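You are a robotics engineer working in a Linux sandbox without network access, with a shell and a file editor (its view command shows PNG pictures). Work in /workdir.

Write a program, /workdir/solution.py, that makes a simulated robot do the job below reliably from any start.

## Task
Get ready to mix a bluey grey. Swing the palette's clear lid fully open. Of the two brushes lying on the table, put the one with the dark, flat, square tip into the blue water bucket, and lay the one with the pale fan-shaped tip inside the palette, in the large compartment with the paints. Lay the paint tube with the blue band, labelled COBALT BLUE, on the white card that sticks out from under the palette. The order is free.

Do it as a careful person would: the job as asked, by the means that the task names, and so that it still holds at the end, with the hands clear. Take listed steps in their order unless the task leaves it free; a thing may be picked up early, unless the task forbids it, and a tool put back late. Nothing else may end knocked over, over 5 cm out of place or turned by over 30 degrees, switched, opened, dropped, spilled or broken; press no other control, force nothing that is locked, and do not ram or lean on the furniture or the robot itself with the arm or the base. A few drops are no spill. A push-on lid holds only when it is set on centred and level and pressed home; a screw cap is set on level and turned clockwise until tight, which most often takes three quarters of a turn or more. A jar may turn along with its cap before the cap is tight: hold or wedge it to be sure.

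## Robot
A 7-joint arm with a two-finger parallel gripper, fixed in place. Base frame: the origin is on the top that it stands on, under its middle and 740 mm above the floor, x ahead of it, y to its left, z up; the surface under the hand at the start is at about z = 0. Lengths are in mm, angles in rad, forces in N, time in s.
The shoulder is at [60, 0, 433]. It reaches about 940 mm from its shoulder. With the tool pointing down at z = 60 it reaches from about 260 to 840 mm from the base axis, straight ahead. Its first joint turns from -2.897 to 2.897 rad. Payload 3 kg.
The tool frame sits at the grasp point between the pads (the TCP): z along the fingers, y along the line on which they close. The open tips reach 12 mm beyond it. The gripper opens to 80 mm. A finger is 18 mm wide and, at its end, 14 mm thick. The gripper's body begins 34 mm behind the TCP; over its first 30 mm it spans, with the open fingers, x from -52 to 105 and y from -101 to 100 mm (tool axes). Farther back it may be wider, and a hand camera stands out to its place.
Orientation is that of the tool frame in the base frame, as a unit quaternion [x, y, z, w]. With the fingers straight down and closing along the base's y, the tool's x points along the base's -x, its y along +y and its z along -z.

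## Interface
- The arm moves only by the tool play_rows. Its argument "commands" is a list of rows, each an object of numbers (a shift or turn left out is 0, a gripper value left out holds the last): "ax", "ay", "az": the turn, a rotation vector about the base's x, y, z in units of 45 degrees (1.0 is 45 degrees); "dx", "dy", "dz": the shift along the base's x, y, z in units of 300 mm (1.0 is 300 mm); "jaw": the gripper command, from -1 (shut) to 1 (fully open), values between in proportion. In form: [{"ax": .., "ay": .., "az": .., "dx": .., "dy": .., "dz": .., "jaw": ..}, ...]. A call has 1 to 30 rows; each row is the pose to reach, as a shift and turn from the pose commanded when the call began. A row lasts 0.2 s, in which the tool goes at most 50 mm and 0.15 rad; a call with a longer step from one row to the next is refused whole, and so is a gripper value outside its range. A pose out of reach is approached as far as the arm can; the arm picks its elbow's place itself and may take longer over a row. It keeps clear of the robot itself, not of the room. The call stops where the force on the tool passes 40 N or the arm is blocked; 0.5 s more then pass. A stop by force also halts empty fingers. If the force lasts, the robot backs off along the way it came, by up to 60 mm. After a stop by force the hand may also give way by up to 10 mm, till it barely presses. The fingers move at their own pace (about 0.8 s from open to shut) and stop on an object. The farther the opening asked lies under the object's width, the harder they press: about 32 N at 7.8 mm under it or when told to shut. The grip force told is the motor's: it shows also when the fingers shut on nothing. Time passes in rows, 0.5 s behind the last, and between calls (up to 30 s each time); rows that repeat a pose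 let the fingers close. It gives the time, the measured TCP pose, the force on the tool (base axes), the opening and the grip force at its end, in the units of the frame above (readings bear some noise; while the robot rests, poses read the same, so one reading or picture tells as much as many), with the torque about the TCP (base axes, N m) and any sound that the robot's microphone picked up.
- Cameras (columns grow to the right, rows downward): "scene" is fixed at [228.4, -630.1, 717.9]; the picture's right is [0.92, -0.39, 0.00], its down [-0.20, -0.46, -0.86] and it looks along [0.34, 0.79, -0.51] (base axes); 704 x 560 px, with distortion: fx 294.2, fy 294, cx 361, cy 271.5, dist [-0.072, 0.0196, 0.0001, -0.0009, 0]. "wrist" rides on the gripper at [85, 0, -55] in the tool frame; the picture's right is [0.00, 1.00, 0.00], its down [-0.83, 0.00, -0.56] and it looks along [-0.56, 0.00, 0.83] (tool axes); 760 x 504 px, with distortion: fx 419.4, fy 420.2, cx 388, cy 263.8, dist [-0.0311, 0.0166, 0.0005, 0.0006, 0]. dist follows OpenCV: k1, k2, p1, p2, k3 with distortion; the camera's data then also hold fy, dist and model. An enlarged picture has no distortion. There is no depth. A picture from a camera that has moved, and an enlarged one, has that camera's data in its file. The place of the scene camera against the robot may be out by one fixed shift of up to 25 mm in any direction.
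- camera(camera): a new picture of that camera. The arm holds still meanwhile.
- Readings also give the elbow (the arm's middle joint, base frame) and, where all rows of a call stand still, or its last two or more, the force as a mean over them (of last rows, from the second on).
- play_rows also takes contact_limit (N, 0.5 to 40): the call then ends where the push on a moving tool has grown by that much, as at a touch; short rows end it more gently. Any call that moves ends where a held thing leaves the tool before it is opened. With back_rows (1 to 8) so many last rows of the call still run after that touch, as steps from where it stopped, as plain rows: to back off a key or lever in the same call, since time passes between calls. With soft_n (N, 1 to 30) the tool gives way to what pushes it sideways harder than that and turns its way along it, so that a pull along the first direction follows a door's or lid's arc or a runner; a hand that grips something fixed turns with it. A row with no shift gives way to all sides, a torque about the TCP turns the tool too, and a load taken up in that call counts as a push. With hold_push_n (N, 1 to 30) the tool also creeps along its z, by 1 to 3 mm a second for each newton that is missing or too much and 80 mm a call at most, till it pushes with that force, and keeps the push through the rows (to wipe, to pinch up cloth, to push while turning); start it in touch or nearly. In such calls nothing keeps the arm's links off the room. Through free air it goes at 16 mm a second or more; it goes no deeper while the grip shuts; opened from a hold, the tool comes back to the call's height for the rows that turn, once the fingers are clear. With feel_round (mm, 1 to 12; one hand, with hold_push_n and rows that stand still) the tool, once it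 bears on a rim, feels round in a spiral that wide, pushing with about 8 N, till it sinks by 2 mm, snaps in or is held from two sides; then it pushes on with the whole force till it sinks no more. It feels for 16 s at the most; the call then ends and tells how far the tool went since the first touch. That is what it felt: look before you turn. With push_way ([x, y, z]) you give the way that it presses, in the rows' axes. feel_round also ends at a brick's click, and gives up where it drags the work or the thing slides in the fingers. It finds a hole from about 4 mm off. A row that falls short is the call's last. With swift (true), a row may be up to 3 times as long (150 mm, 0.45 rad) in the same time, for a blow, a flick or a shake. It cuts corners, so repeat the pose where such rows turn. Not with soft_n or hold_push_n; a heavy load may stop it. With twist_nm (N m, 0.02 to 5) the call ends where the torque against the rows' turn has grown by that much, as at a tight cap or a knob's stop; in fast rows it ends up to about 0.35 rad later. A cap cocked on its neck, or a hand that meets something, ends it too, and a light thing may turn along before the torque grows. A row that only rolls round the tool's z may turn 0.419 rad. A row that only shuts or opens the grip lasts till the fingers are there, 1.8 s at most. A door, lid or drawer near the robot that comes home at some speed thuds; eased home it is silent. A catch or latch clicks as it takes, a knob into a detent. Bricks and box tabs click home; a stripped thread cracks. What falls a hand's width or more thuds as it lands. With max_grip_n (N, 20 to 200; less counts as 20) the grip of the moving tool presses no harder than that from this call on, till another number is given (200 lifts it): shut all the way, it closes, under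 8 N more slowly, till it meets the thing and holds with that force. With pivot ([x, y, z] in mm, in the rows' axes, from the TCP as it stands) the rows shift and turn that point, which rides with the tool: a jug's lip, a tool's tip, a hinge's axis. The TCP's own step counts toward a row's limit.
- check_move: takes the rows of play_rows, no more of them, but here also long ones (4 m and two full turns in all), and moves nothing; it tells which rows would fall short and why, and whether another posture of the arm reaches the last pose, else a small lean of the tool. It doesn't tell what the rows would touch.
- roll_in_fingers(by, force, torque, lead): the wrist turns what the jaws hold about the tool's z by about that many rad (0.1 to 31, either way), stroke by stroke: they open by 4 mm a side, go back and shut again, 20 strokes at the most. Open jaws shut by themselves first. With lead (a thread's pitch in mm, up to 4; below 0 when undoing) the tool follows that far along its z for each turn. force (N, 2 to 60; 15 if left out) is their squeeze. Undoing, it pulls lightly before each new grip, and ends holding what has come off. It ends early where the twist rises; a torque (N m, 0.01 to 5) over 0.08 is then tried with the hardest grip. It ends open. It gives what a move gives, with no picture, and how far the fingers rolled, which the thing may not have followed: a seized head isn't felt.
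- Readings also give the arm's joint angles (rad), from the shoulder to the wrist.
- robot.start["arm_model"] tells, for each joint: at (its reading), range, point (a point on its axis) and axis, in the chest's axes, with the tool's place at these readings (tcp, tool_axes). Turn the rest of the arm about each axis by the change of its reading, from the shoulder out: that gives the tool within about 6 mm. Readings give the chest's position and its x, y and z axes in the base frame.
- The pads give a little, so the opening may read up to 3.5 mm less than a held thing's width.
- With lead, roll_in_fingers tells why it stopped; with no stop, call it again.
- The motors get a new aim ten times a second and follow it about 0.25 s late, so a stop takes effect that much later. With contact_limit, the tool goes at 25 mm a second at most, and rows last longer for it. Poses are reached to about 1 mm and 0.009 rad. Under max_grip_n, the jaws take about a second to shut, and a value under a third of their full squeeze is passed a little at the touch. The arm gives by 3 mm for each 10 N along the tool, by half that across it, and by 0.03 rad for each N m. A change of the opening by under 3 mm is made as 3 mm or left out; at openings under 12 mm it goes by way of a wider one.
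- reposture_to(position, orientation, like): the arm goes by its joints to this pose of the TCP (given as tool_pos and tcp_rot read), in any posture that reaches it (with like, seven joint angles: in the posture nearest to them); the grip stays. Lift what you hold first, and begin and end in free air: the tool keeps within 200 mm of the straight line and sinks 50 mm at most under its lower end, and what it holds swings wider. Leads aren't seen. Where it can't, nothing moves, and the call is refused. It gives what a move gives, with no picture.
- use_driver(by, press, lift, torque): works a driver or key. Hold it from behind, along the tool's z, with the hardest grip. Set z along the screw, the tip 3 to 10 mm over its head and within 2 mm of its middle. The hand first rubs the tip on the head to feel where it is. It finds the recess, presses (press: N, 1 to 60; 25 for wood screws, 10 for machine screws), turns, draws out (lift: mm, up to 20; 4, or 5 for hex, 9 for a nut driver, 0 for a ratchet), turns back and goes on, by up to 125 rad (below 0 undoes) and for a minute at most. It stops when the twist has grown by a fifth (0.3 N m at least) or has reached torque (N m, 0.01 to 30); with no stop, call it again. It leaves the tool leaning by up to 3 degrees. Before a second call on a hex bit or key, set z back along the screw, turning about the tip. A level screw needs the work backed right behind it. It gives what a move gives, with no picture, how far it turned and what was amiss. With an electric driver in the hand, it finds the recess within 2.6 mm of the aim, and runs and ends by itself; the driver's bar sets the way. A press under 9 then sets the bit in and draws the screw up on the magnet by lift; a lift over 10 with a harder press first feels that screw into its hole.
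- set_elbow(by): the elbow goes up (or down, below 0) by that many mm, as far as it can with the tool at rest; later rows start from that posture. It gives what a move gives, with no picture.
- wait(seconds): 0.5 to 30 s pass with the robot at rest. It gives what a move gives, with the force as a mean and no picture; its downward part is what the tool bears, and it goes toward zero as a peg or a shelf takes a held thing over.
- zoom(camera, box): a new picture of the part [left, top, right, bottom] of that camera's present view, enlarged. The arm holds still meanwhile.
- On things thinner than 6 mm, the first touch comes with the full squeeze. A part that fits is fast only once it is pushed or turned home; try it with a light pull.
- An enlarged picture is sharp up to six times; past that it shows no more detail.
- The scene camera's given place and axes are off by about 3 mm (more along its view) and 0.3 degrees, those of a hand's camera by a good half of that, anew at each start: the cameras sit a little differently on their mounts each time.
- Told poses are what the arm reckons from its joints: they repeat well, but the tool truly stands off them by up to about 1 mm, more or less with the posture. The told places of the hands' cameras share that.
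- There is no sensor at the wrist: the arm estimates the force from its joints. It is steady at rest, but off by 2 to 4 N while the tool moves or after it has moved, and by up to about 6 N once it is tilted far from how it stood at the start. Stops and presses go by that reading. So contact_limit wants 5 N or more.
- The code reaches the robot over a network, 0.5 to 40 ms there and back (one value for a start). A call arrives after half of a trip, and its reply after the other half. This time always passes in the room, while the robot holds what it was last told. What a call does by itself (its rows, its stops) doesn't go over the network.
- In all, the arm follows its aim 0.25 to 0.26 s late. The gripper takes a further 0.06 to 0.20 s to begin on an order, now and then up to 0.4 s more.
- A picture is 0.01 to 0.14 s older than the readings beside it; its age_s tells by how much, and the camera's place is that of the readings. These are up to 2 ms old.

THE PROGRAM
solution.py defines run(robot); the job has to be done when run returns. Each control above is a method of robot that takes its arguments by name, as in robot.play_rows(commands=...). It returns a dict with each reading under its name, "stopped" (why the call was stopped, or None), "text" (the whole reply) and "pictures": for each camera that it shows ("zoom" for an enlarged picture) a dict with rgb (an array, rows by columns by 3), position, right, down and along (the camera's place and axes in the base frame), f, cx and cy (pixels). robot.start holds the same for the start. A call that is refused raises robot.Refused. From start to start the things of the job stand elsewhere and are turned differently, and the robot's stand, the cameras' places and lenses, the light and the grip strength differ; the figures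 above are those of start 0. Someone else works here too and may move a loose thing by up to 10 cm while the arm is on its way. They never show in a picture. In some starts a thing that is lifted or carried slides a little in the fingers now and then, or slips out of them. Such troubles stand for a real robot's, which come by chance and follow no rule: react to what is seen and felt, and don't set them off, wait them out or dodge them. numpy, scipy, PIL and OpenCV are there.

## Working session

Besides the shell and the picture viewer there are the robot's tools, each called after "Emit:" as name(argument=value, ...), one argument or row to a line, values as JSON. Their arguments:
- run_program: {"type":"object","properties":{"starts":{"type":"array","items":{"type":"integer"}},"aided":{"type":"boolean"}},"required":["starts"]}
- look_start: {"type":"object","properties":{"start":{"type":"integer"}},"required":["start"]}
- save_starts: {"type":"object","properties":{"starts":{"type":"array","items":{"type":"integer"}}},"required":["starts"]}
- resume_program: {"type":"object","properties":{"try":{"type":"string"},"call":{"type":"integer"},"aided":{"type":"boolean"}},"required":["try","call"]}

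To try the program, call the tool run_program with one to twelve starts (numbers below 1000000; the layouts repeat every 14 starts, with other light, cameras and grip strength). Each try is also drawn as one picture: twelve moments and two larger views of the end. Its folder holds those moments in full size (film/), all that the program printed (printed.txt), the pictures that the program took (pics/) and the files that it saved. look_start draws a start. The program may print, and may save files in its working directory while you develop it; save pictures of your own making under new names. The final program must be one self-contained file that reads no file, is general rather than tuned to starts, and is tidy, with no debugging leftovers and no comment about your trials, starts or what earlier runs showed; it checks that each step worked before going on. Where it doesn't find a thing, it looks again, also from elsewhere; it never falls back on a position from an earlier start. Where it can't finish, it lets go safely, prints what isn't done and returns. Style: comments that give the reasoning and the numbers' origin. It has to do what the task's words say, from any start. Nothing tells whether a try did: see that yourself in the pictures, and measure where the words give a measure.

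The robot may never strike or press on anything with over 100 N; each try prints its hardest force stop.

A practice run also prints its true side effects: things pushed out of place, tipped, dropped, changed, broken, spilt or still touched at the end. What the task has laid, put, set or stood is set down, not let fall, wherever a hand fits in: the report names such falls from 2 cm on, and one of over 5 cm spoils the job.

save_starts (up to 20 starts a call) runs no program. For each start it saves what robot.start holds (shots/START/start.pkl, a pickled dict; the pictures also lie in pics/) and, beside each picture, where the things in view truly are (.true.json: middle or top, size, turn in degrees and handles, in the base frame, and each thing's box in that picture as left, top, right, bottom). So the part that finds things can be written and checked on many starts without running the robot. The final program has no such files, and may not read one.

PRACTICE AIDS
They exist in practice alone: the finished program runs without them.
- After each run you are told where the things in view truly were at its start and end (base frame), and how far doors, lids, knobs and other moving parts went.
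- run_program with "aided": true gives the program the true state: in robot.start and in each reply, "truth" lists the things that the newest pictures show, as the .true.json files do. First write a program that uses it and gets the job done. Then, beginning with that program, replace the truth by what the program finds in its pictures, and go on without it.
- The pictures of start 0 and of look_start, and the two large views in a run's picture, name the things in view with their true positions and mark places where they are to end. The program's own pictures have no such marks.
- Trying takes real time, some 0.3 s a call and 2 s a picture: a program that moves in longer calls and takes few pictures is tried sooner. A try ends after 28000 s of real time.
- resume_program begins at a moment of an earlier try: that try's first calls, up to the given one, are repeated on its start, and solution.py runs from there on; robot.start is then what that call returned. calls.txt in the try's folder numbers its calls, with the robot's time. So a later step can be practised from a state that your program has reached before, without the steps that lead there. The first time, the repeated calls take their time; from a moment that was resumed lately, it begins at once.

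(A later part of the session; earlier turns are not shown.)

```bash
cd /workdir; cat dev/p6_find.py dev/p7_survey.py
```

```text
# --------------------------------------------------------------------------------------
# What the things look like, and how each is found in pictures.
# --------------------------------------------------------------------------------------

# Heaps of paint in the tray: x, y, radius, colour, weight (below 0: darker than around it).
PAINTS = [(-54, 27, 22, BLUE, 1), (-44, 58, 20, BLUE, 1), (-62, -69, 15, LIGHT, 0.1),
          (65, -50, 15, GOLD, 1), (65, -5, 16, GOLD, 1), (70, 34, 17, GREEN, 0.7),
          (77, 70, 15, GREEN, 0.7), (-62, -30, 19, LIGHT, -0.7), (32, 60, 21, LIGHT, -0.7),
          (-15, -112, 14, LIGHT, 0.7), (42, -98, 14, LIGHT, 0.7), (8, -60, 31, TINT, 0.7)]
TRAY_EDGES = (
    [spot for x, y, *heap in PAINTS for spot in ring((x, y, 161), *heap)]
    + edge((-105, -140, TRAY_RIM_Z), (-105, 140, TRAY_RIM_Z), (-1, 0, 0), LIGHT, count=12, depth=8)
    + edge((-95, TRAY_Y, TRAY_RIM_Z), (95, TRAY_Y, TRAY_RIM_Z), (0, 1, 0), LIGHT, count=12, depth=4)
    + edge((102, -140, TRAY_RIM_Z), (102, 140, TRAY_RIM_Z), (-1, 0, 0), LIGHT, count=12, depth=4)
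    + edge((-90, -151, TRAY_RIM_Z), (90, -151, TRAY_RIM_Z), (0, 1, 0), LIGHT, count=12, depth=4))
CARD_EDGES = (
    edge((-110, CARD_Y[0], CARD_Z), (122, CARD_Y[0], CARD_Z), (0, -1, 0), LIGHT, count=20, depth=9)
    + edge((CARD_X[1], -222, CARD_Z), (CARD_X[1], 150, CARD_Z), (1, 0, 0), LIGHT, count=24)
    + edge((-115, -222, CARD_Z), (-115, -180, CARD_Z), (-1, 0, 0), LIGHT, count=5))
TRAY, CARD, PALETTE = Outline(TRAY_EDGES), Outline(CARD_EDGES), Outline(TRAY_EDGES + CARD_EDGES)
# The clear lid shows by its skirt, a faint bluish line before the brown easel.
LID = Outline(edge((LID_LENGTH, -LID_HALF_WIDTH, LID_SKIRT), (LID_LENGTH, LID_HALF_WIDTH, LID_SKIRT),
                   (1, 0, 0), TINT, count=30, depth=2)
              + [spot for side in (1, -1) for spot in edge(
                  (40, side * LID_HALF_WIDTH, LID_SKIRT), (LID_LENGTH, side * LID_HALF_WIDTH, LID_SKIRT),
                  (0, side, 0), TINT, count=12, depth=2)])

# The bucket is blue below and smeared dark green above; x of its frame faces the camera.
BUCKET = Outline(
    ring((0, 0, BUCKET_HEIGHT - 4), BUCKET_RIM, GREEN, count=36, depth=12)
    + ring((0, 0, BUCKET_HEIGHT - 4), BUCKET_RIM, LIGHT, -0.3, count=36, depth=12)
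    + [spot for spot in ring((0, 0, 6), BUCKET_FOOT, BLUE, count=24) if spot[0] > 20]
    + [spot for side in (1, -1) for spot in edge(
        (0, side * 80, 20), (0, side * 92, 100), (0, side, 0), BLUE, count=5)], round_about=2)
BUCKET_MATCH = 0.21      # half of its edges are hidden from any side, so it reaches 0.25 to 0.45

# The tube lies on its cap and its crimp, so its axis sinks by 1 in 7 towards the crimp.
BAND_EDGES = (flanks((-10, 13.5, 1), (10, 14, -1), BLUE, 1.5, count=4)
              + edge((-11, -8, 13), (-11, 8, 13), (-1, 0, 0), BLUE, 1.5, depth=11)
              + edge((11, -8, 11), (11, 8, 11), (1, 0, 0), BLUE, 1.5, depth=11))
BAND = Outline(BAND_EDGES, round_about=0)
TUBE = Outline(BAND_EDGES + flanks((14, 14.5, -2), (70, 18.5, -10), LIGHT, count=8)
               + flanks((-36, 9, 4), (-26, 9, 4), LIGHT, count=2)
               + edge((72, -15, -10), (72, 15, -10), (1, 0, 0), LIGHT, depth=4)
               + edge((TUBE_CAP, -4, 5), (TUBE_CAP, 4, 5), (-1, 0, 0), LIGHT, count=2, depth=8),
               round_about=0)


def handle_edges(belly):
    """A crimson handle that swells to this radius, and its joint with the brass ferrule."""
    return (flanks((2, 2, 0), (55, 0.84 * belly, 0), CRIMSON, count=6)
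            + flanks((55, 0.84 * belly, 0), (105, belly, 0), CRIMSON, count=6)
            + flanks((105, belly, 0), (HANDLE - 2, 0.9 * belly, 0), CRIMSON, count=5)
            + edge((0, -1, 0), (0, 1, 0), (-1, 0, 0), CRIMSON, 2, count=2)
            + edge((HANDLE, -3, 2), (HANDLE, 3, 2), (1, 0, 0), CRIMSON, 2, count=2)
            + edge((HANDLE, -3, 2), (HANDLE, 3, 2), (-1, 0, 0), GOLD, 2, count=2))


FAN = Outline(handle_edges(4.1) + flanks((148, 3.7, 0), (FERRULE, 4.7, 0), GOLD)
              + flanks((179, 5.5, 0), (190, 18, 0), GOLD, count=3)
              + flanks((193, 17, 0), (199, 3, 0), GOLD, count=3), round_about=0)
FLAT = Outline(handle_edges(4.9) + flanks((150, 3.8, 0), (FERRULE - 2, 8.8, 0), GOLD, count=5)
               + edge((FERRULE, -8, 0), (FERRULE, 8, 0), (1, 0, 0), GOLD, count=6, depth=12)
               + flanks((181, 9, 0), (BRUSH - 2, 9, 0), LIGHT, -0.4), round_about=0)

NOTHING = (None, 0.0, 0.0)       # no frame, no match, nothing in view


def level(shift, turn):
    """The freedom of a thing that lies on a level top."""
    return (shift, shift, 0, 0, 0, turn)


def find_palette(picture, outline=PALETTE):
    """The tray's frame and its match. Any blue or orange patch may be a heap of its paint."""
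    guesses = []
    for colour, heap in ((BLUE, (-50, 42, 161)), (GOLD, (65, -5, 161))):
        middles = [patch.mean(axis=0) for patch in picture.patches(colour, 0.5, 8)[:40]]
        guesses += list(turned_about(picture.nearby(middles, heap[2]), heap, 48))
    results = outline.search([picture], guesses, level(15, 0.08), (14, 10, 7, 5, 3, 2))
    return results[0] if results else NOTHING


def find_bucket(picture):
    """The bucket's frame and its match; it is tried all over the table, every 25 mm."""
    steps = np.arange(-SURROUNDINGS, SURROUNDINGS, 25)
    places = np.stack(np.meshgrid(steps, steps, 0), axis=-1).reshape(-1, 3)
    places = places[picture.shows(picture.project(places[None] + 120 * UP))[0] > 0]
    results = BUCKET.search([picture], turned_about(places, (0, 0, 0), 1), level(15, 0),
                            (18, 12, 8, 6, 4), tries=3)
    return results[0] if results else NOTHING


def tube_guesses(picture, top):
    """Any blue patch may be the band of the tube, lying on a top of this height."""
    middles = [patch.mean(axis=0) for patch in picture.patches(BLUE, 0.5, 8)[:40]]
    return turned_about(picture.nearby(middles, top + TUBE_AXIS_Z), (0, 0, 0), 24)


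def streaks(picture):
    """The two end pixels of each long crimson patch."""
    found = []
    for patch in picture.patches(CRIMSON, 0.15, 12)[:60]:
        middle = patch.mean(axis=0)
        _, sizes, axes = np.linalg.svd(patch - middle, full_matrices=False)
        along = (patch - middle) @ axes[0]
        if sizes[0] > 3 * sizes[1] and np.ptp(along) > 10:
            found.append(middle + np.outer((along.min(), along.max()), axes[0]))
    return found[:25]


def brushes_through(point, direction):
    """The brushes, either way round, whose handles run through a point in this direction."""
    frames = []
    for x in (unit(direction), -unit(direction)):
        frame = aimed(point, UP - x * x[2], x)
        frames += [shifted(frame, -along * x) for along in np.arange(8, HANDLE, 10)]
    return frames


def brush_guesses(picture, top):
    """Any crimson streak may be part of a brush that lies on a top of this height."""
    pairs = [picture.nearby(ends, top + BRUSH_AXIS_Z) for ends in streaks(picture)]
    return [frame for pair in pairs if len(pair) == 2
            for frame in brushes_through(pair.mean(axis=0), pair[1] - pair[0])]


def paleness(picture, frame):
    """How much of a brush's tip is tan (the fan) rather than dark; None if it isn't in view."""
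    tip = apply(frame, [[(x, y, 0) for x in (185, 189, 193) for y in (-6, -3, 0, 3, 6)]])
    pixels = picture.project(tip)
    seen = picture.shows(pixels) > 0
    return picture.read(GOLD, pixels)[seen].mean() if seen.mean() > 0.5 else None


def brush_guesses_between(first, second):
    """Brushes at any height and slope, from two pictures.

    A streak and its camera span a plane, and the two pictures' planes cut in the brush.
    """
    guesses = []
    for near in [first.rays(ends) for ends in streaks(first)[:8]]:
        for far in [second.rays(ends) for ends in streaks(second)[:8]]:
            normal = np.cross(*far)
            ranges = normal @ (second.origin - first.origin) / (near @ normal)
            ends = first.origin + ranges[:, None] * near
            if ranges.min() > 0 and 15 < np.linalg.norm(ends[1] - ends[0]) < BRUSH:
                guesses += brushes_through(ends.mean(axis=0), ends[1] - ends[0])
    return guesses


def fit_brushes(pictures, guesses, freedom):
    """(outline, frame, match) of each brush at the guesses; its tip tells which one it is."""
    results = [(match, frame) for outline in (FAN, FLAT) for frame, match, in_view
               in outline.search(pictures, guesses, freedom, (6, 4, 3, 2, 1.5, 1.5, 1), tries=6)
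               if in_view > 0.6]
    brushes, taken = [], []
    for match, frame in sorted(results, key=lambda result: -result[0]):
        # One handle may have been fitted both ways round and as both kinds.
        middle = apply(frame, (HANDLE / 2, 0, 0))
        if any(abs(frame[:3, 0] @ other[:3, 0]) > 0.95
               and np.all(np.abs(apply(np.linalg.inv(other), middle) - (HANDLE / 2, 0, 0))
                          < (HANDLE, 12, 40)) for other in taken):
            continue
        taken.append(frame)
        tips = [tip for tip in (paleness(picture, frame) for picture in pictures) if tip is not None]
        if tips:
            brushes.append((FAN if np.mean(tips) > 0.35 else FLAT, frame, match))
    return brushes


# --------------------------------------------------------------------------------------
# Looking for things.
# --------------------------------------------------------------------------------------

class Thing:
    """One of the three things that are to be moved."""

    def __init__(self, name, outline, body, axis_z, opening, squeeze, widths):
        self.name, self.outline = name, outline
        self.body = np.array(body, float)      # balls (x, y, z, radius) in its own frame
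        self.axis_z = axis_z                   # the height of its axis when it lies
        self.opening, self.squeeze = opening, squeeze      # of the fingers that take it
        self.widths = widths                   # the least and greatest opening when it is held
        self.frame = None                      # where it was last seen or felt
        self.handled = False                   # whether the hand has had it
        self.misses = []                       # the grasps that failed where it lies now

    def missed(self, grasp, why):
        """Notes a grasp that failed, so that another is preferred; gives the error to raise."""
        self.misses.append(grasp)
        return Setback(why)

    def middle(self, frame):
        return apply(frame, self.body[:, :3].mean(axis=0))

    def balls(self, frame):
        return np.c_[apply(frame, self.body[:, :3]), self.body[:, 3]]


def brush_thing(name, outline, tip_radius, ferrule_width):
    body = [(x, 0, 0, 3) for x in np.linspace(3, 170, 10)]
    body += [(190, y, 0, 3) for y in (3 - tip_radius, tip_radius - 3)] + [(197, 0, 0, 3)]
    return Thing(name, outline, body, BRUSH_AXIS_Z, opening=30, squeeze=200,
                 widths=(2.3, ferrule_width + 3))


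def tube_thing():
    # A tube of paint is soft, so it gets the lightest grip that the hand has.
    body = [(x, 0, 0, 11) for x in (-28, -8, 12, 32)] + [(52, 0, -2, 9)]
    body += [(70, y, -6, 5) for y in (-14, 14)]
    return Thing("paint tube", TUBE, body, TUBE_AXIS_Z, opening=46, squeeze=20, widths=(15, 36))


# Directions from which the hand's camera may look: from above, or leaning by up to 50 degrees.
SIDES = np.array([UP] + [UP * np.cos(lean) + heading(turn) * np.sin(lean)
                         for lean in rad([20, 35, 50]) for turn in rad(np.arange(0, 360, 45))])
CLOSE, FAR = 320.0, 480.0      # camera ranges: a brush is 10 and 7 pixels thick from there


class Survey:
    """Keeps track of where everything is, and moves the hand's camera to find out."""

    def __init__(self, arm, things):
        self.arm, self.planner, self.room = arm, arm.planner, arm.planner.room
        self.things = things
        self.first = [arm.masked(arm.robot.start["pictures"][name]) for name in ("wrist", "scene")]
        camera = pose(self.first[0].origin)
        camera[:3, :3] = self.first[0].axes.T
        self.mount = np.linalg.inv(arm.tool) @ camera
        self.card = self.tray = self.bucket = None
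        self.lid_angle = 0.0        # as last seen
        self.lid_angles = [0.0]     # all at which the arm has to reckon with it
        self.last_close = None      # a close picture of the thing that was found last

    def look_at(self, point, distance=CLOSE, sides=SIDES, best_side=UP, best_right=(0, 0, 0)):
        """A picture of a point by the hand's camera, from the handiest of these sides."""
        arm = self.arm
        sides = sides[~self.room.hides(point + distance * sides, point)]
        # The point is put 7 degrees above the picture's middle, away from the fingers.
        to_tool = pose(turn=(rad(-7), 0, 0)) @ np.linalg.inv(self.mount)
        views = [[aimed(point + distance * side, -side, heading(spin)) @ to_tool]
                 for side in sides for spin in rad(np.arange(0, 360, 45))]
        index, postures, cost = self.planner.follow(views, 0, arm.posture, arm.carried(), berth=35)
        if len(index):
            side = sides[index // 8]
            centres, radii = arm.kinematics.shape(postures[:, 0], np.zeros((0, 4)))
            along = np.clip(np.einsum("nbi,ni->nb", centres - point, side), 0, distance - 50)
            aside = np.linalg.norm(centres - point - along[..., None] * side[:, None], axis=2)
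            cost += 3 * ((aside - radii).min(axis=1) < 30)          # the arm is in the way
            cost += 1.5 * np.arccos(np.clip(side @ best_side, -1, 1))
            cost -= 1.5 * (np.array(views)[index, 0] @ self.mount)[:, :3, 0] @ best_right
            cost += 0.3 * np.linalg.norm(postures[:, 0] - arm.posture, axis=1)
            arm.travel(postures[np.argmin(cost), 0])
            return arm.picture("wrist")
        raise Setback("the camera can't get there")

    def views(self, points, distance):
        """Pictures of those of the points that the camera can get to."""
        for point in points:
            try:
                yield self.look_at(np.array(point, float), distance)
            except Setback as error:
                log('   no view', np.round(point), error)  #DEV
                continue

    # ---- The palette and the bucket ----

    def look_round(self):
        """The first pictures, then ones from all round. As long as the room is unknown, the hand
        stays high and near the robot's own axis, where nothing else can stand."""
        yield from self.first
        for turn in rad([0, -50, 50, -100, 100]):
            try:
                self.arm.travel(np.array([turn, -0.6, 0, 1.9, 0, 1.5, -0.8]))
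            except Setback:
                continue
            yield self.arm.picture("wrist")
            yield self.arm.picture("scene")

    def set_palette(self):
        self.room.set_furniture(self.card)
        self.room.set_palette(self.tray, self.lid_angles)

    def set_bucket(self, frame):
        self.bucket = frame
        self.room.set_bucket(frame[:3, 3])

    def find_furniture(self):
        """Finds the palette and the bucket roughly, which tells where the arm may go."""
        for picture in self.look_round():
            frame, match, _ = find_palette(picture)
            if match > 0.3:       # other things reach 0.15, a palette in full view 0.4 to 0.75
                self.card = self.tray = frame
                self.set_palette()
                break
        else:
            raise Setback("the palette was not found")
        frame, match, _ = max(map(find_bucket, self.first), key=lambda result: result[1])
        if match > BUCKET_MATCH:
            self.set_bucket(frame)

    def refit_palette(self, picture):
        """Fits the tray and the card anew where a close picture shows enough of them."""
        seen = False
        frame, match, in_view = TRAY.fit([picture], self.tray, level(6, 0.02), (7, 5, 4, 3, 2, 1.5))
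        if in_view > 0.5 and match < 0.35 * in_view:       # it may have been moved
            frame, match, in_view = find_palette(picture, TRAY)
        if in_view > 0.5 and match > 0.35 * in_view:
            self.tray, seen = frame, True
        log('tray', round(match, 2), round(in_view, 2), off('palette', frame))  #DEV
        frame, match, in_view = CARD.fit([picture], self.card, level(6, 0.02), (7, 5, 4, 3, 2, 1.5))
        if in_view > 0.85 and match > 0.6:
            self.card = frame
        log('card', round(match, 2), round(in_view, 2), off('palette', frame))  #DEV
        self.set_palette()
        return seen

    def examine_palette(self, best_right=(0, 0, 0)):
        """Looks closely where the tray and the card are."""
        front = self.tray[:3, 0]
        for best_side in (front + 2.5 * UP, front + self.tray[:3, 1] + UP, UP):
            picture = self.look_at(apply(self.tray, (0, -30, 215)), 420, SIDES, unit(best_side),
                                   best_right)
            if self.refit_palette(picture):
                return picture
        raise Setback("the palette can't be made out")

    def calibrate(self):
        """The camera sits a little askew on the hand, which shifts what it sees by up to 6 mm.
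        That error turns with the camera, so two pictures taken the opposite way up reveal it."""
        places, effects, right = [], [], (0, 0, 0)
        for _ in range(2):
            picture = self.examine_palette(right)
            ray, right = picture.axes[2], -picture.axes[0]
            places.append(self.tray[:2, 3])
            effects.append((picture.axes[:2] - np.outer(picture.axes[:2, 2], ray / ray[2]))[:, :2])
        shift = np.linalg.lstsq((effects[0] - effects[1]).T, places[1] - places[0], rcond=0.3)[0]
        log('calibrate', shift.round(1), np.linalg.svd(effects[0] - effects[1])[1].round(2))  #DEV
        if np.linalg.norm(effects[0] - effects[1]) > 1 and np.linalg.norm(shift) < 10:
            self.arm.camera_shift[:2] += shift
            picture.origin += shift @ picture.axes[:2]
            self.refit_palette(picture)

    def examine_lid(self):
        """Sets the lid's angle. Only a lid that stands up shows; one that doesn't is shut."""
        front, along = self.tray[:3, 0], self.tray[:3, 1]
        angles, self.lid_angle = rad(np.arange(60, 120)), 0.0
        for best_side in (front + UP, front + along + UP, front - along + UP):
            picture = self.look_at(apply(self.tray, (-70, 0, 270)), FAR, best_side=unit(best_side))
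            self.refit_palette(picture)
            matches, in_view = LID.match([picture], [lid_frame(self.tray, a) for a in angles], 2)
            best = np.argmax(matches)
            log('lid seen', round(np.degrees(angles[best])), round(matches[best], 2), round(in_view[best], 2))  #DEV
            if matches[best] > 0.25:        # a shut lid leaves up to 0.16 to chance
                self.lid_angle = LID_OPEN if angles[best] > LID_OPEN - rad(8) else angles[best]
                if self.lid_angle == LID_OPEN:
                    break
        self.lid_angles = [self.lid_angle] + [LID_OPEN]
        self.set_palette()

    def examine_bucket(self):
        def pictures():
            if self.bucket is not None:
                yield from self.views([self.bucket[:3, 3] + 150 * UP], FAR)
            frame, match, _ = find_bucket(self.arm.picture("scene"))
            if match > BUCKET_MATCH:
                self.set_bucket(frame)
                yield from self.views([self.bucket[:3, 3] + 150 * UP], FAR)
            yield from self.views(self.table_points(self.arm.tool[:3, 3]), FAR)

        for picture in pictures():
            frame, match, in_view = find_bucket(picture)
            log('bucket', round(match, 2), round(in_view, 2), off('bucket', frame))  #DEV
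            if match > BUCKET_MATCH and in_view > 0.8:
                return self.set_bucket(frame)
        raise Lost("the bucket was not found")

    # ---- The brushes and the tube ----

    def table_points(self, near):
        """Points all over the table, a picture's width apart, the nearest to this one first."""
        points = apply(self.card, [(x, y, 0) for x in (-180, 100, 370) for y in (-420, -100, 280)])
        points = points[self.room.distance(points, {"chest", "easel", "pedestal"}) > 0]
        return points[np.argsort(np.linalg.norm(points - near, axis=1))]

    def in_tray(self, points):
        """Whether all the points are within the walls of the large compartment."""
        x, y, z = apply(np.linalg.inv(self.tray), points).T
        return np.all((np.abs(x) < TRAY_X) & (y > -TRAY_Y) & (y < DIVIDER_Y)
                      & (z > CARD_Z - 8) & (z < TRAY_RIM_Z + 4))

    def may_be(self, thing, outline, frame):
        """Whether what was seen with this outline at this frame can be the thing."""
        middle = thing.middle(frame)
        x, y, z = apply(np.linalg.inv(self.tray), middle)
        if abs(x) < TRAY_X and DIVIDER_Y < y < TRAY_Y and z > CARD_Z:
            return False                    # two more brushes lie in the narrow compartment
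        for other in self.things:
            # Bristles take on the colour of any paint they touch, so a brush in the palette is
            # known by the place where it was laid.
            if (other.outline is not TUBE and outline is not TUBE and other.handled
                    and self.in_tray(other.middle(other.frame))
                    and np.linalg.norm(other.middle(other.frame) - middle) < 50):
                return other is thing
        return (outline is thing.outline
                and self.room.distance(middle, self.room.solids.keys() - {"lid"}) > -8)

    def glimpse(self, thing, picture):
        """Frames that the thing seems to have in one picture, if it lies on one of the tops."""
        results = []
        for top, solid in ((0, "table"), (CARD_Z + 8, "chest"), (PLATE[2][1], "plate")):
            guesses = (tube_guesses if thing.outline is TUBE else brush_guesses)(picture, top)
            guesses = np.reshape(guesses, (-1, 4, 4))
            middles = guesses[:, :3, 3] + guesses[:, :3, 0] * thing.body[:, 0].mean()
            guesses = guesses[self.room.distance(middles, {solid}) < 40]
            if thing.outline is TUBE:
                found = [(TUBE, *result[:2]) for result in TUBE.search(
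                    [picture], guesses, level(6, 0.15), (7, 5, 3, 2, 1.5))]
            else:
                found = fit_brushes([picture], guesses, (6, 3, 0, 0, 0, 0.05))
            results += [(match, frame) for outline, frame, match in found
                        if match > 0.35 and self.may_be(thing, outline, frame)
                        and not self.room.hides(picture.origin, thing.middle(frame) + 10 * UP)]
        return [frame for _, frame in sorted(results, key=lambda result: -result[0])]

    def examine(self, thing, rough):
        """The thing's frame from two close pictures of where it seems to be, or None.

        The pictures are taken from either side of its axis, so that they also tell its
        height and slope: a thing that was dropped may lie on or lean against anything.
        """
        middle, across = thing.middle(rough), unit(np.cross(UP, rough[:3, 0]))
        first = self.look_at(middle)
        apart = np.abs((SIDES - unit(first.origin - middle)) @ across) > 0.3
        pictures = [first, self.look_at(middle, sides=SIDES[apart])]
        if thing.outline is TUBE:
            guesses = [rough] + [guess for top in (0, rough[2, 3] - TUBE_AXIS_Z)
                                 for guess in tube_guesses(first, top)]
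            found = [(TUBE, *result[:2]) for result in TUBE.search(
                pictures, guesses, (5, 5, 6, 0, 0.1, 0.12), (7, 5, 4, 3, 2, 1.5, 1.5))
                if BAND.match(pictures, result[0], 2)[0] > 0.6]
        else:
            guesses = [rough, *brush_guesses(first, 0), *brush_guesses_between(*pictures)]
            found = fit_brushes(pictures, guesses, (6, 3, 5, 0, 0.05, 0.04))
        for outline, frame, match in found:
            # Among the paints, a brush stands out less than on the grey table.
            enough = 0.3 if self.in_tray(thing.middle(frame)) else 0.4
            if match > enough and self.may_be(thing, outline, frame):
                frame = aimed(frame[:3, 3], UP - frame[:3, 0] * frame[2, 0], frame[:3, 0])
                log('found', thing.name, round(match, 2), off(thing.name, frame))  #DEV
                if np.abs(thing.balls(frame)[:, 2] - thing.body[:, 2] - thing.axis_z).max() < 9:
                    # It lies on the table, whose height is known better than it can be seen.
                    flat = aimed(thing.middle(frame) * (1, 1, 0), UP, frame[:3, 0])
                    frame = flat @ pose((-thing.body[:, 0].mean(), 0, thing.axis_z))
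                self.last_close = first
                return frame
        log('not found', thing.name, [(o is thing.outline, thing.middle(f).round(), float(round(m, 2))) for o, f, m in found], off(thing.name, rough))  #DEV
        return None

    def leads(self, thing):
        """Rough frames for a thing: the last one known, then what more and more pictures show."""
        near, pictures = self.arm.tool[:3, 3], []
        if thing.frame is not None:
            yield thing.frame
            near = thing.middle(thing.frame)
            pictures = self.views([near], FAR)
        for picture in itertools.chain(pictures, map(self.arm.picture, ["scene"]),
                                       self.views(self.table_points(near), FAR),
                                       self.views([apply(self.card, (0, -30, CARD_Z))], FAR)):
            yield from self.glimpse(thing, picture)[:2]

    def find(self, thing, leads=None):
        """Sets the thing's frame; gives whether it was found."""
        tried = []
        for rough in self.leads(thing) if leads is None else leads:
            if all(np.linalg.norm(thing.middle(rough) - other) > 25 for other in tried):
                tried.append(thing.middle(rough))
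                try:
                    frame = self.examine(thing, rough)
                except Setback:
                    continue
                if frame is not None:
                    thing.frame = frame
                    return True
        return False

    def find_beside(self, thing, place):
        """Like find, but looks only round this place on the table."""
        pictures = itertools.chain(self.views([place + 60 * UP], FAR + 100),
                                   map(self.arm.picture, ["scene"]))
        return self.find(thing, (frame for picture in pictures
                                 for frame in self.glimpse(thing, picture)[:2]))
```

```bash
cd /workdir; cat dev/p8_handling.py
```

```text
# --------------------------------------------------------------------------------------
# Picking things up and setting them down.
# --------------------------------------------------------------------------------------

Grasp = namedtuple("Grasp", "tool cost")               # the tool's pose in the thing's frame
Plan = namedtuple("Plan", "cost index track postures")

TOUCH = 7.0       # N; the force reading wanders by up to 4.5 N while the arm moves
DRAG = 70.0       # mm; how far a thing is drawn away from a wall at a time
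HOVER = 4.0       # mm; a track ends this far short of a top, and the rest is done by feel


def leaning(tilt, side):
    """The tool pointing down and tilted towards x, with its camera towards side * x."""
    return aimed((0, 0, 0), (np.sin(tilt), 0, -np.cos(tilt)), (side, 0, 0))


def brush_grasp(at, degrees, side, cost):
    """Pads across the handle, with their lowest edge at this x and 1 mm over the table."""
    tool = leaning(rad(degrees), side)
    lowest = apply(tool, (-side * np.sign(degrees) * FINGER_HALF, 0, TIP))
    return Grasp(shifted(tool, (at, 0, 1 - BRUSH_AXIS_Z) - lowest), cost)


# The fan brush is to stay level, so it is best taken where it balances, 112 mm from its end.
# A tool that leans has its camera best on the upper side, from where the brush can be seen.
FAN_GRASPS = [brush_grasp(at, tilt, side, abs(at - 112) / 50 + abs(tilt) / 25 + 0.4 * (side < 0)
                          + (tilt * side < 0))
              for at in (112, 90, 132, 60, 160, 25) for tilt in (0, 20, -20, 35, -35, 48, -48)
              for side in (1, -1)]
# The flat brush is to hang into a bucket that is narrower than the hand, so it is best taken by
# its end and with the tool leaning along it.
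FLAT_GRASPS = [brush_grasp(at, tilt, side, (at - 20) / 25 + cost) for at in (20, 40, 65)
               for tilt, side, cost in ((35, 1, 0), (46, 1, 0.3), (20, 1, 0.4), (28, -1, 0.6),
                                        (20, -1, 0.9), (0, 1, 1.2), (0, -1, 1.4))]
# For the longest reach it is taken by its very end, leaning as far as the table lets the hand.
END_GRASPS = [brush_grasp(7, 50, 1, 0)]
# The tube is taken just behind its band, where it is still round and near its balance.
TUBE_GRASPS = [Grasp(shifted(leaning(rad(tilt), side), (at, 0, 3 + abs(tilt) / 12)),
                     abs(at - 6) / 25 + abs(tilt) / 25)
               for at in (6, 16, 26, -6) for tilt in (0, 15, -15, 28, -28, 42, -42)
               for side in (1, -1)]


class Handling:
    def __init__(self, arm, survey):
        self.arm, self.survey = arm, survey
        self.planner, self.room = arm.planner, arm.planner.room
        self.held, self.hold = None, None      # the thing in the hand, and its pose in the tool

    def plans(self, tracks, costs, carried, key=-1, **options):
        """The best plan for each track that can be followed, the cheapest first."""
        index, postures, cost = self.planner.follow(tracks, key, self.arm.posture, carried, **options)
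        cost = cost + np.array(costs)[index]
        cost += 0.15 * np.linalg.norm(postures[:, 0] - self.arm.posture, axis=1)
        best = {}
        for n in np.argsort(cost):
            best.setdefault(index[n], Plan(cost[n], index[n], tracks[index[n]], postures[n]))
        return list(best.values())

    def from_edge(self, points):
        """How far points are from the table's front and from its end behind the bucket."""
        x, y, _ = np.moveaxis(apply(np.linalg.inv(self.survey.card), points), -1, 0)
        return np.minimum(TABLE_FRONT - x, TABLE_END - y)

    def from_walls(self, points):
        """How far points on the table are from whatever the hand's body could meet over them."""
        return self.room.distance(points * (1, 1, 0) + 90 * UP, self.room.standing())

    def openness(self, points):
        return np.minimum(self.from_walls(points), 2 * self.from_edge(points))

    def risk(self, tools):
        """A thing is best carried low and over the open table, where a fall does no harm. Worst
        is a fall off the table, and a brush bounces about half as far as it has fallen."""
        points = tools[:, :3, 3] + tools[:, :3, :3] @ self.arm.load[:, :3].mean(axis=0)
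        height = points[:, 2]
        return (12 * ramp(height / 2 - self.from_edge(points), -110, 30)
                + 3 * ramp(-self.from_walls(points), -130, 0) + np.maximum(height, 100) / 100)

    # ---- Picking up ----

    def pick_plans(self, thing, frame, grasps):
        """Plans to take a thing that lies at frame. It is lifted straight up or, if something
        overhangs it, is first drawn out along its own length; the hand comes the same way."""
        balls = thing.balls(frame)
        lying = self.room.distance(balls[:, :3])       # it may lie against something
        for out in (0, 30, -30, 70, -70, 140, -140):
            draw = out * unit(frame[:3, 0] * (1, 1, 0))
            steps = [draw + 85 * UP, draw + 45 * UP, draw + 10 * UP, draw / 2 + 7 * UP, HOVER * UP]
            swept = balls[:, :3] + np.linspace(steps[:-1], steps[1:], 4)[..., None, :]
            if np.any(self.room.distance(swept) < np.minimum(balls[:, 3], lying) - 3):
                continue
            tracks = [[shifted(frame @ grasp.tool, step) for step in steps] for grasp in grasps]
            costs = [grasp.cost + self.in_the_way(thing, frame @ grasp.tool)
                     + sum(miss is grasp for miss in thing.misses) for grasp in grasps]
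            plans = self.plans(tracks, costs, hand_balls(thing.opening))
            if plans:
                return plans
        return []

    def in_the_way(self, thing, tool):
        """A cost for small things that lie where the open fingers would come down."""
        spots = apply(tool, [(x, side * (thing.opening / 2 + y), TIP)
                             for x in (-9, 0, 9) for y in (2, 9, 16) for side in (1, -1)])
        picture = self.survey.last_close
        pixels = picture.project(spots[None])
        seen = picture.shows(pixels) > 0
        # White things are more than twice as light as the table.
        pale = picture.read(LIGHT, pixels) > np.median(picture.maps[LIGHT][::8, ::8]) + 1.2
        other = picture.read(CRIMSON, pixels) + picture.read(BLUE, pixels) > 0.6
        return 3.0 * np.any(seen & (pale | other))

    def touch_down(self, tool, depth, step=1.5):
        """Lowers the tool to depth mm under this pose, or till it touches something.
        Gives how far over the pose it has ended."""
        self.arm.glide([shifted(tool, -depth * UP)], step, contact_limit=TOUCH)
        return self.arm.tool[2, 3] - tool[2, 3]

    def pick(self, thing, grasp, plan):
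        arm, tool = self.arm, thing.frame @ grasp.tool
        arm.set_opening(thing.opening)
        arm.travel(plan.postures[0])
        if not arm.can_follow(plan):
            raise Setback("the arm can't get down to it")
        arm.glide(plan.track[:2])
        if arm.glide(plan.track[2:], step=5, contact_limit=TOUCH + 3):
            raise thing.missed(grasp, "the fingers met something on the way down")
        # A brush is so thin that the fingertips must be within a millimetre of the table, which
        # is closer than the arm knows its own height. So they feel for it, then rise off it.
        thin = thing.outline is not TUBE
        over = self.touch_down(tool, 2.8 * thin)
        if over > 3:
            raise thing.missed(grasp, "the fingers came down on something")
        if thin:
            arm.glide([shifted(tool, (over + 1) * UP)], step=3)
        self.confirm(thing)
        arm.set_opening(0, max_grip_n=thing.squeeze)
        if arm.reading["grip_force"] < 8:
            arm.set_opening(0)
        log('shut', thing.name, round(over, 1), arm.width, arm.reading['grip_force'])  #DEV
        if not thing.widths[0] < arm.width < thing.widths[1]:
            raise thing.missed(grasp, "the fingers did not get hold of it")
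        thing.handled, thing.misses = True, []
        self.held, arm.least_width = thing, thing.widths[0]
        self.hold = np.linalg.inv(grasp.tool)
        arm.load = thing.balls(self.hold)
        arm.glide(plan.track[:1:-1], step=6)
        arm.glide(plan.track[1::-1], step=20)

    def confirm(self, thing):
        """Makes sure that the thing has not been moved while the hand came down."""
        picture, frame = self.arm.picture("wrist"), thing.frame
        if abs(unit(self.arm.tool[:3, 3] - picture.origin) @ frame[:3, 0]) > 0.92:
            return      # seen end-on it shows no outline; the opening will tell whether it is held
        slides = np.arange(-96, 97, 6)
        matches, in_view = np.array([
            thing.outline.match([picture], [frame @ pose((slide, aside, 0)) for slide in slides], 3)
            for aside in (-4, -2, 0, 2, 4)]).max(axis=0)
        here = np.abs(slides) <= 6
        log('confirm', matches[here].max().round(2), in_view[here].max().round(2), matches.max().round(2), slides[np.argmax(matches)], off(thing.name, thing.frame))  #DEV
        if matches[here].max() < max(0.25 * in_view[here].max(), matches.max() - 0.2):
            raise Setback("it no longer lay between the fingers")

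    # ---- Setting down ----

    def lay_plans(self, thing, hold, frames, costs):
        """Plans to lower a thing, held like this, onto one of the frames."""
        tracks = [[shifted(frame @ np.linalg.inv(hold), height * UP) for height in (70, 35, HOVER)]
                  for frame in frames]
        carried = np.vstack([hand_balls(thing.widths[1] - 3), thing.balls(hold)])
        return self.plans(tracks, costs, carried, berth=0.5)

    def put(self, planning, goal_moved=lambda: False):
        """Carries the held thing to the place that planning(hold) finds, and lets go there."""
        arm, thing = self.arm, self.held
        for last_try in (False, False, False, True):
            plans = planning(self.hold)
            if not plans:
                raise Setback("there is no way to set it down there")
            arm.travel(plans[0].postures[0], self.risk)
            if last_try or (arm.can_follow(plans[0]) and not goal_moved()):
                break
        track = plans[0].track
        stopped = arm.glide(track[:-1], step=12, contact_limit=TOUCH + 5)
        rest = shifted(track[-1], -HOVER * UP)
        # An end that hangs low touches first; a firmer push then levels the thing in the pads.
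        for limit in () if stopped else (TOUCH, TOUCH + 5):
            if arm.tool[2, 3] - rest[2, 3] > 5:
                arm.glide([rest], step=5, contact_limit=limit)
        log('lowered', round(arm.tool[2, 3] - rest[2, 3], 1), off(thing.name, arm.tool @ self.hold))  #DEV
        if arm.tool[2, 3] - rest[2, 3] > 15:
            arm.glide(track[:1])
            raise Setback("something is in the way where it should go")
        self.let_go()
        arm.glide(track[-2::-1], step=15)

    def let_go(self):
        """Opens only a little, as there may be walls beside the fingers."""
        arm, thing = self.arm, self.held
        thing.frame = arm.tool @ self.hold
        self.held = arm.load = None
        arm.set_opening(arm.width + (7 if thing.outline is TUBE else 14))
        arm.wait(0.7)

    def free_frames(self, thing):
        """Ways for a thing to lie on the open table, away from walls and from the other things."""
        frames = turned_about(apply(self.survey.card, [(x, y, thing.axis_z) for x in (280, 390)
                                                       for y in (-300, -150, 0, 150)]),
                              thing.body[:, :3].mean(axis=0) * (1, 0, 0), 12)
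        points = np.array([thing.balls(frame)[:, :3] for frame in frames])
        room = self.openness(points).min(axis=1)
        for other in self.survey.things:
            if other is not thing and other.frame is not None:
                apart = points[:, :, None] - other.balls(other.frame)[:, :3]
                room = np.minimum(room, np.linalg.norm(apart, axis=3).min(axis=(1, 2)))
        return frames[room > 60]

    def put_aside(self):
        """Lays the held thing on the open table, as near as can be."""
        frames = self.free_frames(self.held)
        costs = np.linalg.norm(frames[:, :3, 3] - self.arm.tool[:3, 3], axis=1) / 200
        self.put(lambda hold: self.lay_plans(self.held, hold, frames, costs))

    def put_down_here(self):
        """The last resort: lowers the held thing onto whatever is under it."""
        start = self.arm.tool
        self.touch_down(start, start[2, 3] - TIP, step=4)
        self.let_go()
        self.arm.glide([start], step=15)

    def shift_to_handy_place(self, thing, grasps, wanted):
        """Takes the thing as best it can, and lays it where a wanted grasp becomes possible."""
        frames = self.free_frames(thing)
        tracks = [[shifted(frame @ grasp.tool, height * UP) for height in (85, HOVER)]
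                  for frame in frames for grasp in wanted]
        costs = np.full(len(frames), np.inf)
        for plan in self.plans(tracks, [grasp.cost for grasp in wanted] * len(frames),
                               hand_balls(thing.opening), berth=2.5)[::-1]:
            costs[plan.index // len(wanted)] = plan.cost
        costs += np.linalg.norm(frames[:, :3, 3] - thing.frame[:3, 3], axis=1) / 300
        frames, costs = frames[costs < np.inf], costs[costs < np.inf]
        for plan in self.pick_plans(thing, thing.frame, grasps)[:6]:
            grasp = grasps[plan.index]
            if self.lay_plans(thing, np.linalg.inv(grasp.tool), frames, costs):
                self.pick(thing, grasp, plan)
                self.put(lambda hold: self.lay_plans(thing, hold, frames, costs))
                return True
        return False

    # ---- Getting at a thing that lies close to a wall ----

    def handiness(self, points):
        """Highest on the open table, 350 to 700 mm from the robot's axis."""
        out = np.linalg.norm(points[..., :2], axis=-1)
        return np.minimum(self.openness(points), 150) - 1.5 * np.abs(out - np.clip(out, 350, 700))

    def drag_tracks(self, thing):
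        """Tracks on which the shut fingers draw the thing to a handier place, and their costs."""
        balls = thing.balls(thing.frame)
        lying = self.room.distance(balls[:, :3], self.room.standing())
        for part, turn in itertools.product((0.5, 0.3, 0.7, 0.1), range(0, 360, 30)):
            *point, radius = balls[int(part * (len(balls) - 2))]
            way = heading(bearing(thing.frame[:3, 0]) + rad(turn))
            gain = np.diff(self.handiness(point + np.outer((0, DRAG), way)))[0]
            swept = balls[:, :3] + np.linspace(0, DRAG, 5)[1:, None, None] * way + 5 * UP
            if gain < 12 or np.any(self.room.distance(swept, self.room.standing())
                                   < np.minimum(lying - 3, 0)):
                continue
            askew = abs(turn % 180 - 90)
            for on_top, degrees, side, spin in itertools.product(
                    (False, True)[askew > 45:], (0, 20, 35, 48, 56, -25), (1, -1), (0, 45, -45)):
                tilt = rad(degrees)
                tool = pose(turn=UP * (bearing(-way) + rad(spin))) @ leaning(tilt, side)
                # Where the fingertips' lowest edge goes: leaning fingers overhang it.
                behind = radius + 6 + 2 * radius * np.tan(abs(tilt)) + abs(spin) / 4
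                edge_at = (point - 2 * way + radius * UP if on_top else
                           point - behind * way + (2.5 - thing.axis_z) * UP)
                edge_at -= (degrees < 0 and not on_top) * 2 * FINGER_HALF * way
                tool[:3, 3] = edge_at - apply(tool, (-side * np.copysign(FINGER_HALF, tilt), 0, TIP))
                back, end = -tool[:3, 2], DRAG * way
                yield ([shifted(tool, step) for step in (60 * back + 25 * UP, 30 * back, 3 * UP,
                                                         end + 3 * UP, end + 70 * UP)],
                       3 * abs(part - 0.5) + (askew + abs(degrees) + abs(spin)) / 40 + 3 * on_top
                       - gain / 30)

    def drag_clear(self, thing):
        """The hand is 200 mm wide along its jaws, but thin across them. So the shut fingers can
        go behind a thing that lies along a wall, or at least on top of it, and draw it out."""
        arm, options = self.arm, sorted(self.drag_tracks(thing), key=lambda option: option[1])
        for first in range(0, len(options), 200):
            plans = self.plans(*zip(*options[first:first + 200]), hand_balls(0), key=2)
            if plans:
                break
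        else:
            raise Setback("the hand can't get at it")
        track = plans[0].track
        arm.set_opening(0)
        arm.travel(plans[0].postures[0])
        arm.glide(track[:2])
        over = self.touch_down(shifted(track[2], -3 * UP), 1)
        log('drag', round(plans[0].cost, 2), track[2][:3, 3].round(), track[2][:3, 2].round(2), round(over, 1))  #DEV
        if over < 10:
            arm.glide([shifted(track[3], (min(over, 0.5) - 3) * UP)], step=6, contact_limit=TOUCH + 5)
            thing.frame = shifted(thing.frame, 0.8 * (arm.tool - track[2])[:3, 3] * (1, 1, 0))
            arm.glide(track[4:])

    def back_off(self):
        """After a setback: opens the empty fingers, and rises or backs out of any tight place."""
        arm = self.arm
        if arm.load is None:
            if self.held is not None:       # it has fallen, most likely straight down
                self.held.frame = arm.tool @ self.hold
                self.held.frame = aimed(self.held.frame[:3, 3] * (1, 1, 0) + self.held.axis_z * UP,
                                        UP, self.held.frame[:3, 0])
                self.held = None
            elif arm.width > 1:
                arm.set_opening(max(arm.width, min(arm.width + 10, 44)))
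        if self.planner.clearance(arm.posture, arm.carried())[0] < 25:
            ways = [UP, -arm.tool[:3, 2], *(unit(side + (0, 0, 0.2)) for side in SIDES[-8:])]
            tracks = [[shifted(arm.tool, length * way) for length in (20, 45, 70)] for way in ways]
            postures = np.tile(arm.posture, (3 * len(ways), 1))
            postures, arrived = arm.kinematics.solve(np.reshape(tracks, (-1, 4, 4)), postures)
            gaps = np.where(arrived, self.planner.clearance(postures, arm.carried()), -1000)
            merit = np.minimum(gaps, 30).reshape(-1, 3).sum(axis=1) + 10 * np.array(ways)[:, 2]
            arm.glide(tracks[np.argmax(merit)], step=10, contact_limit=15)
```

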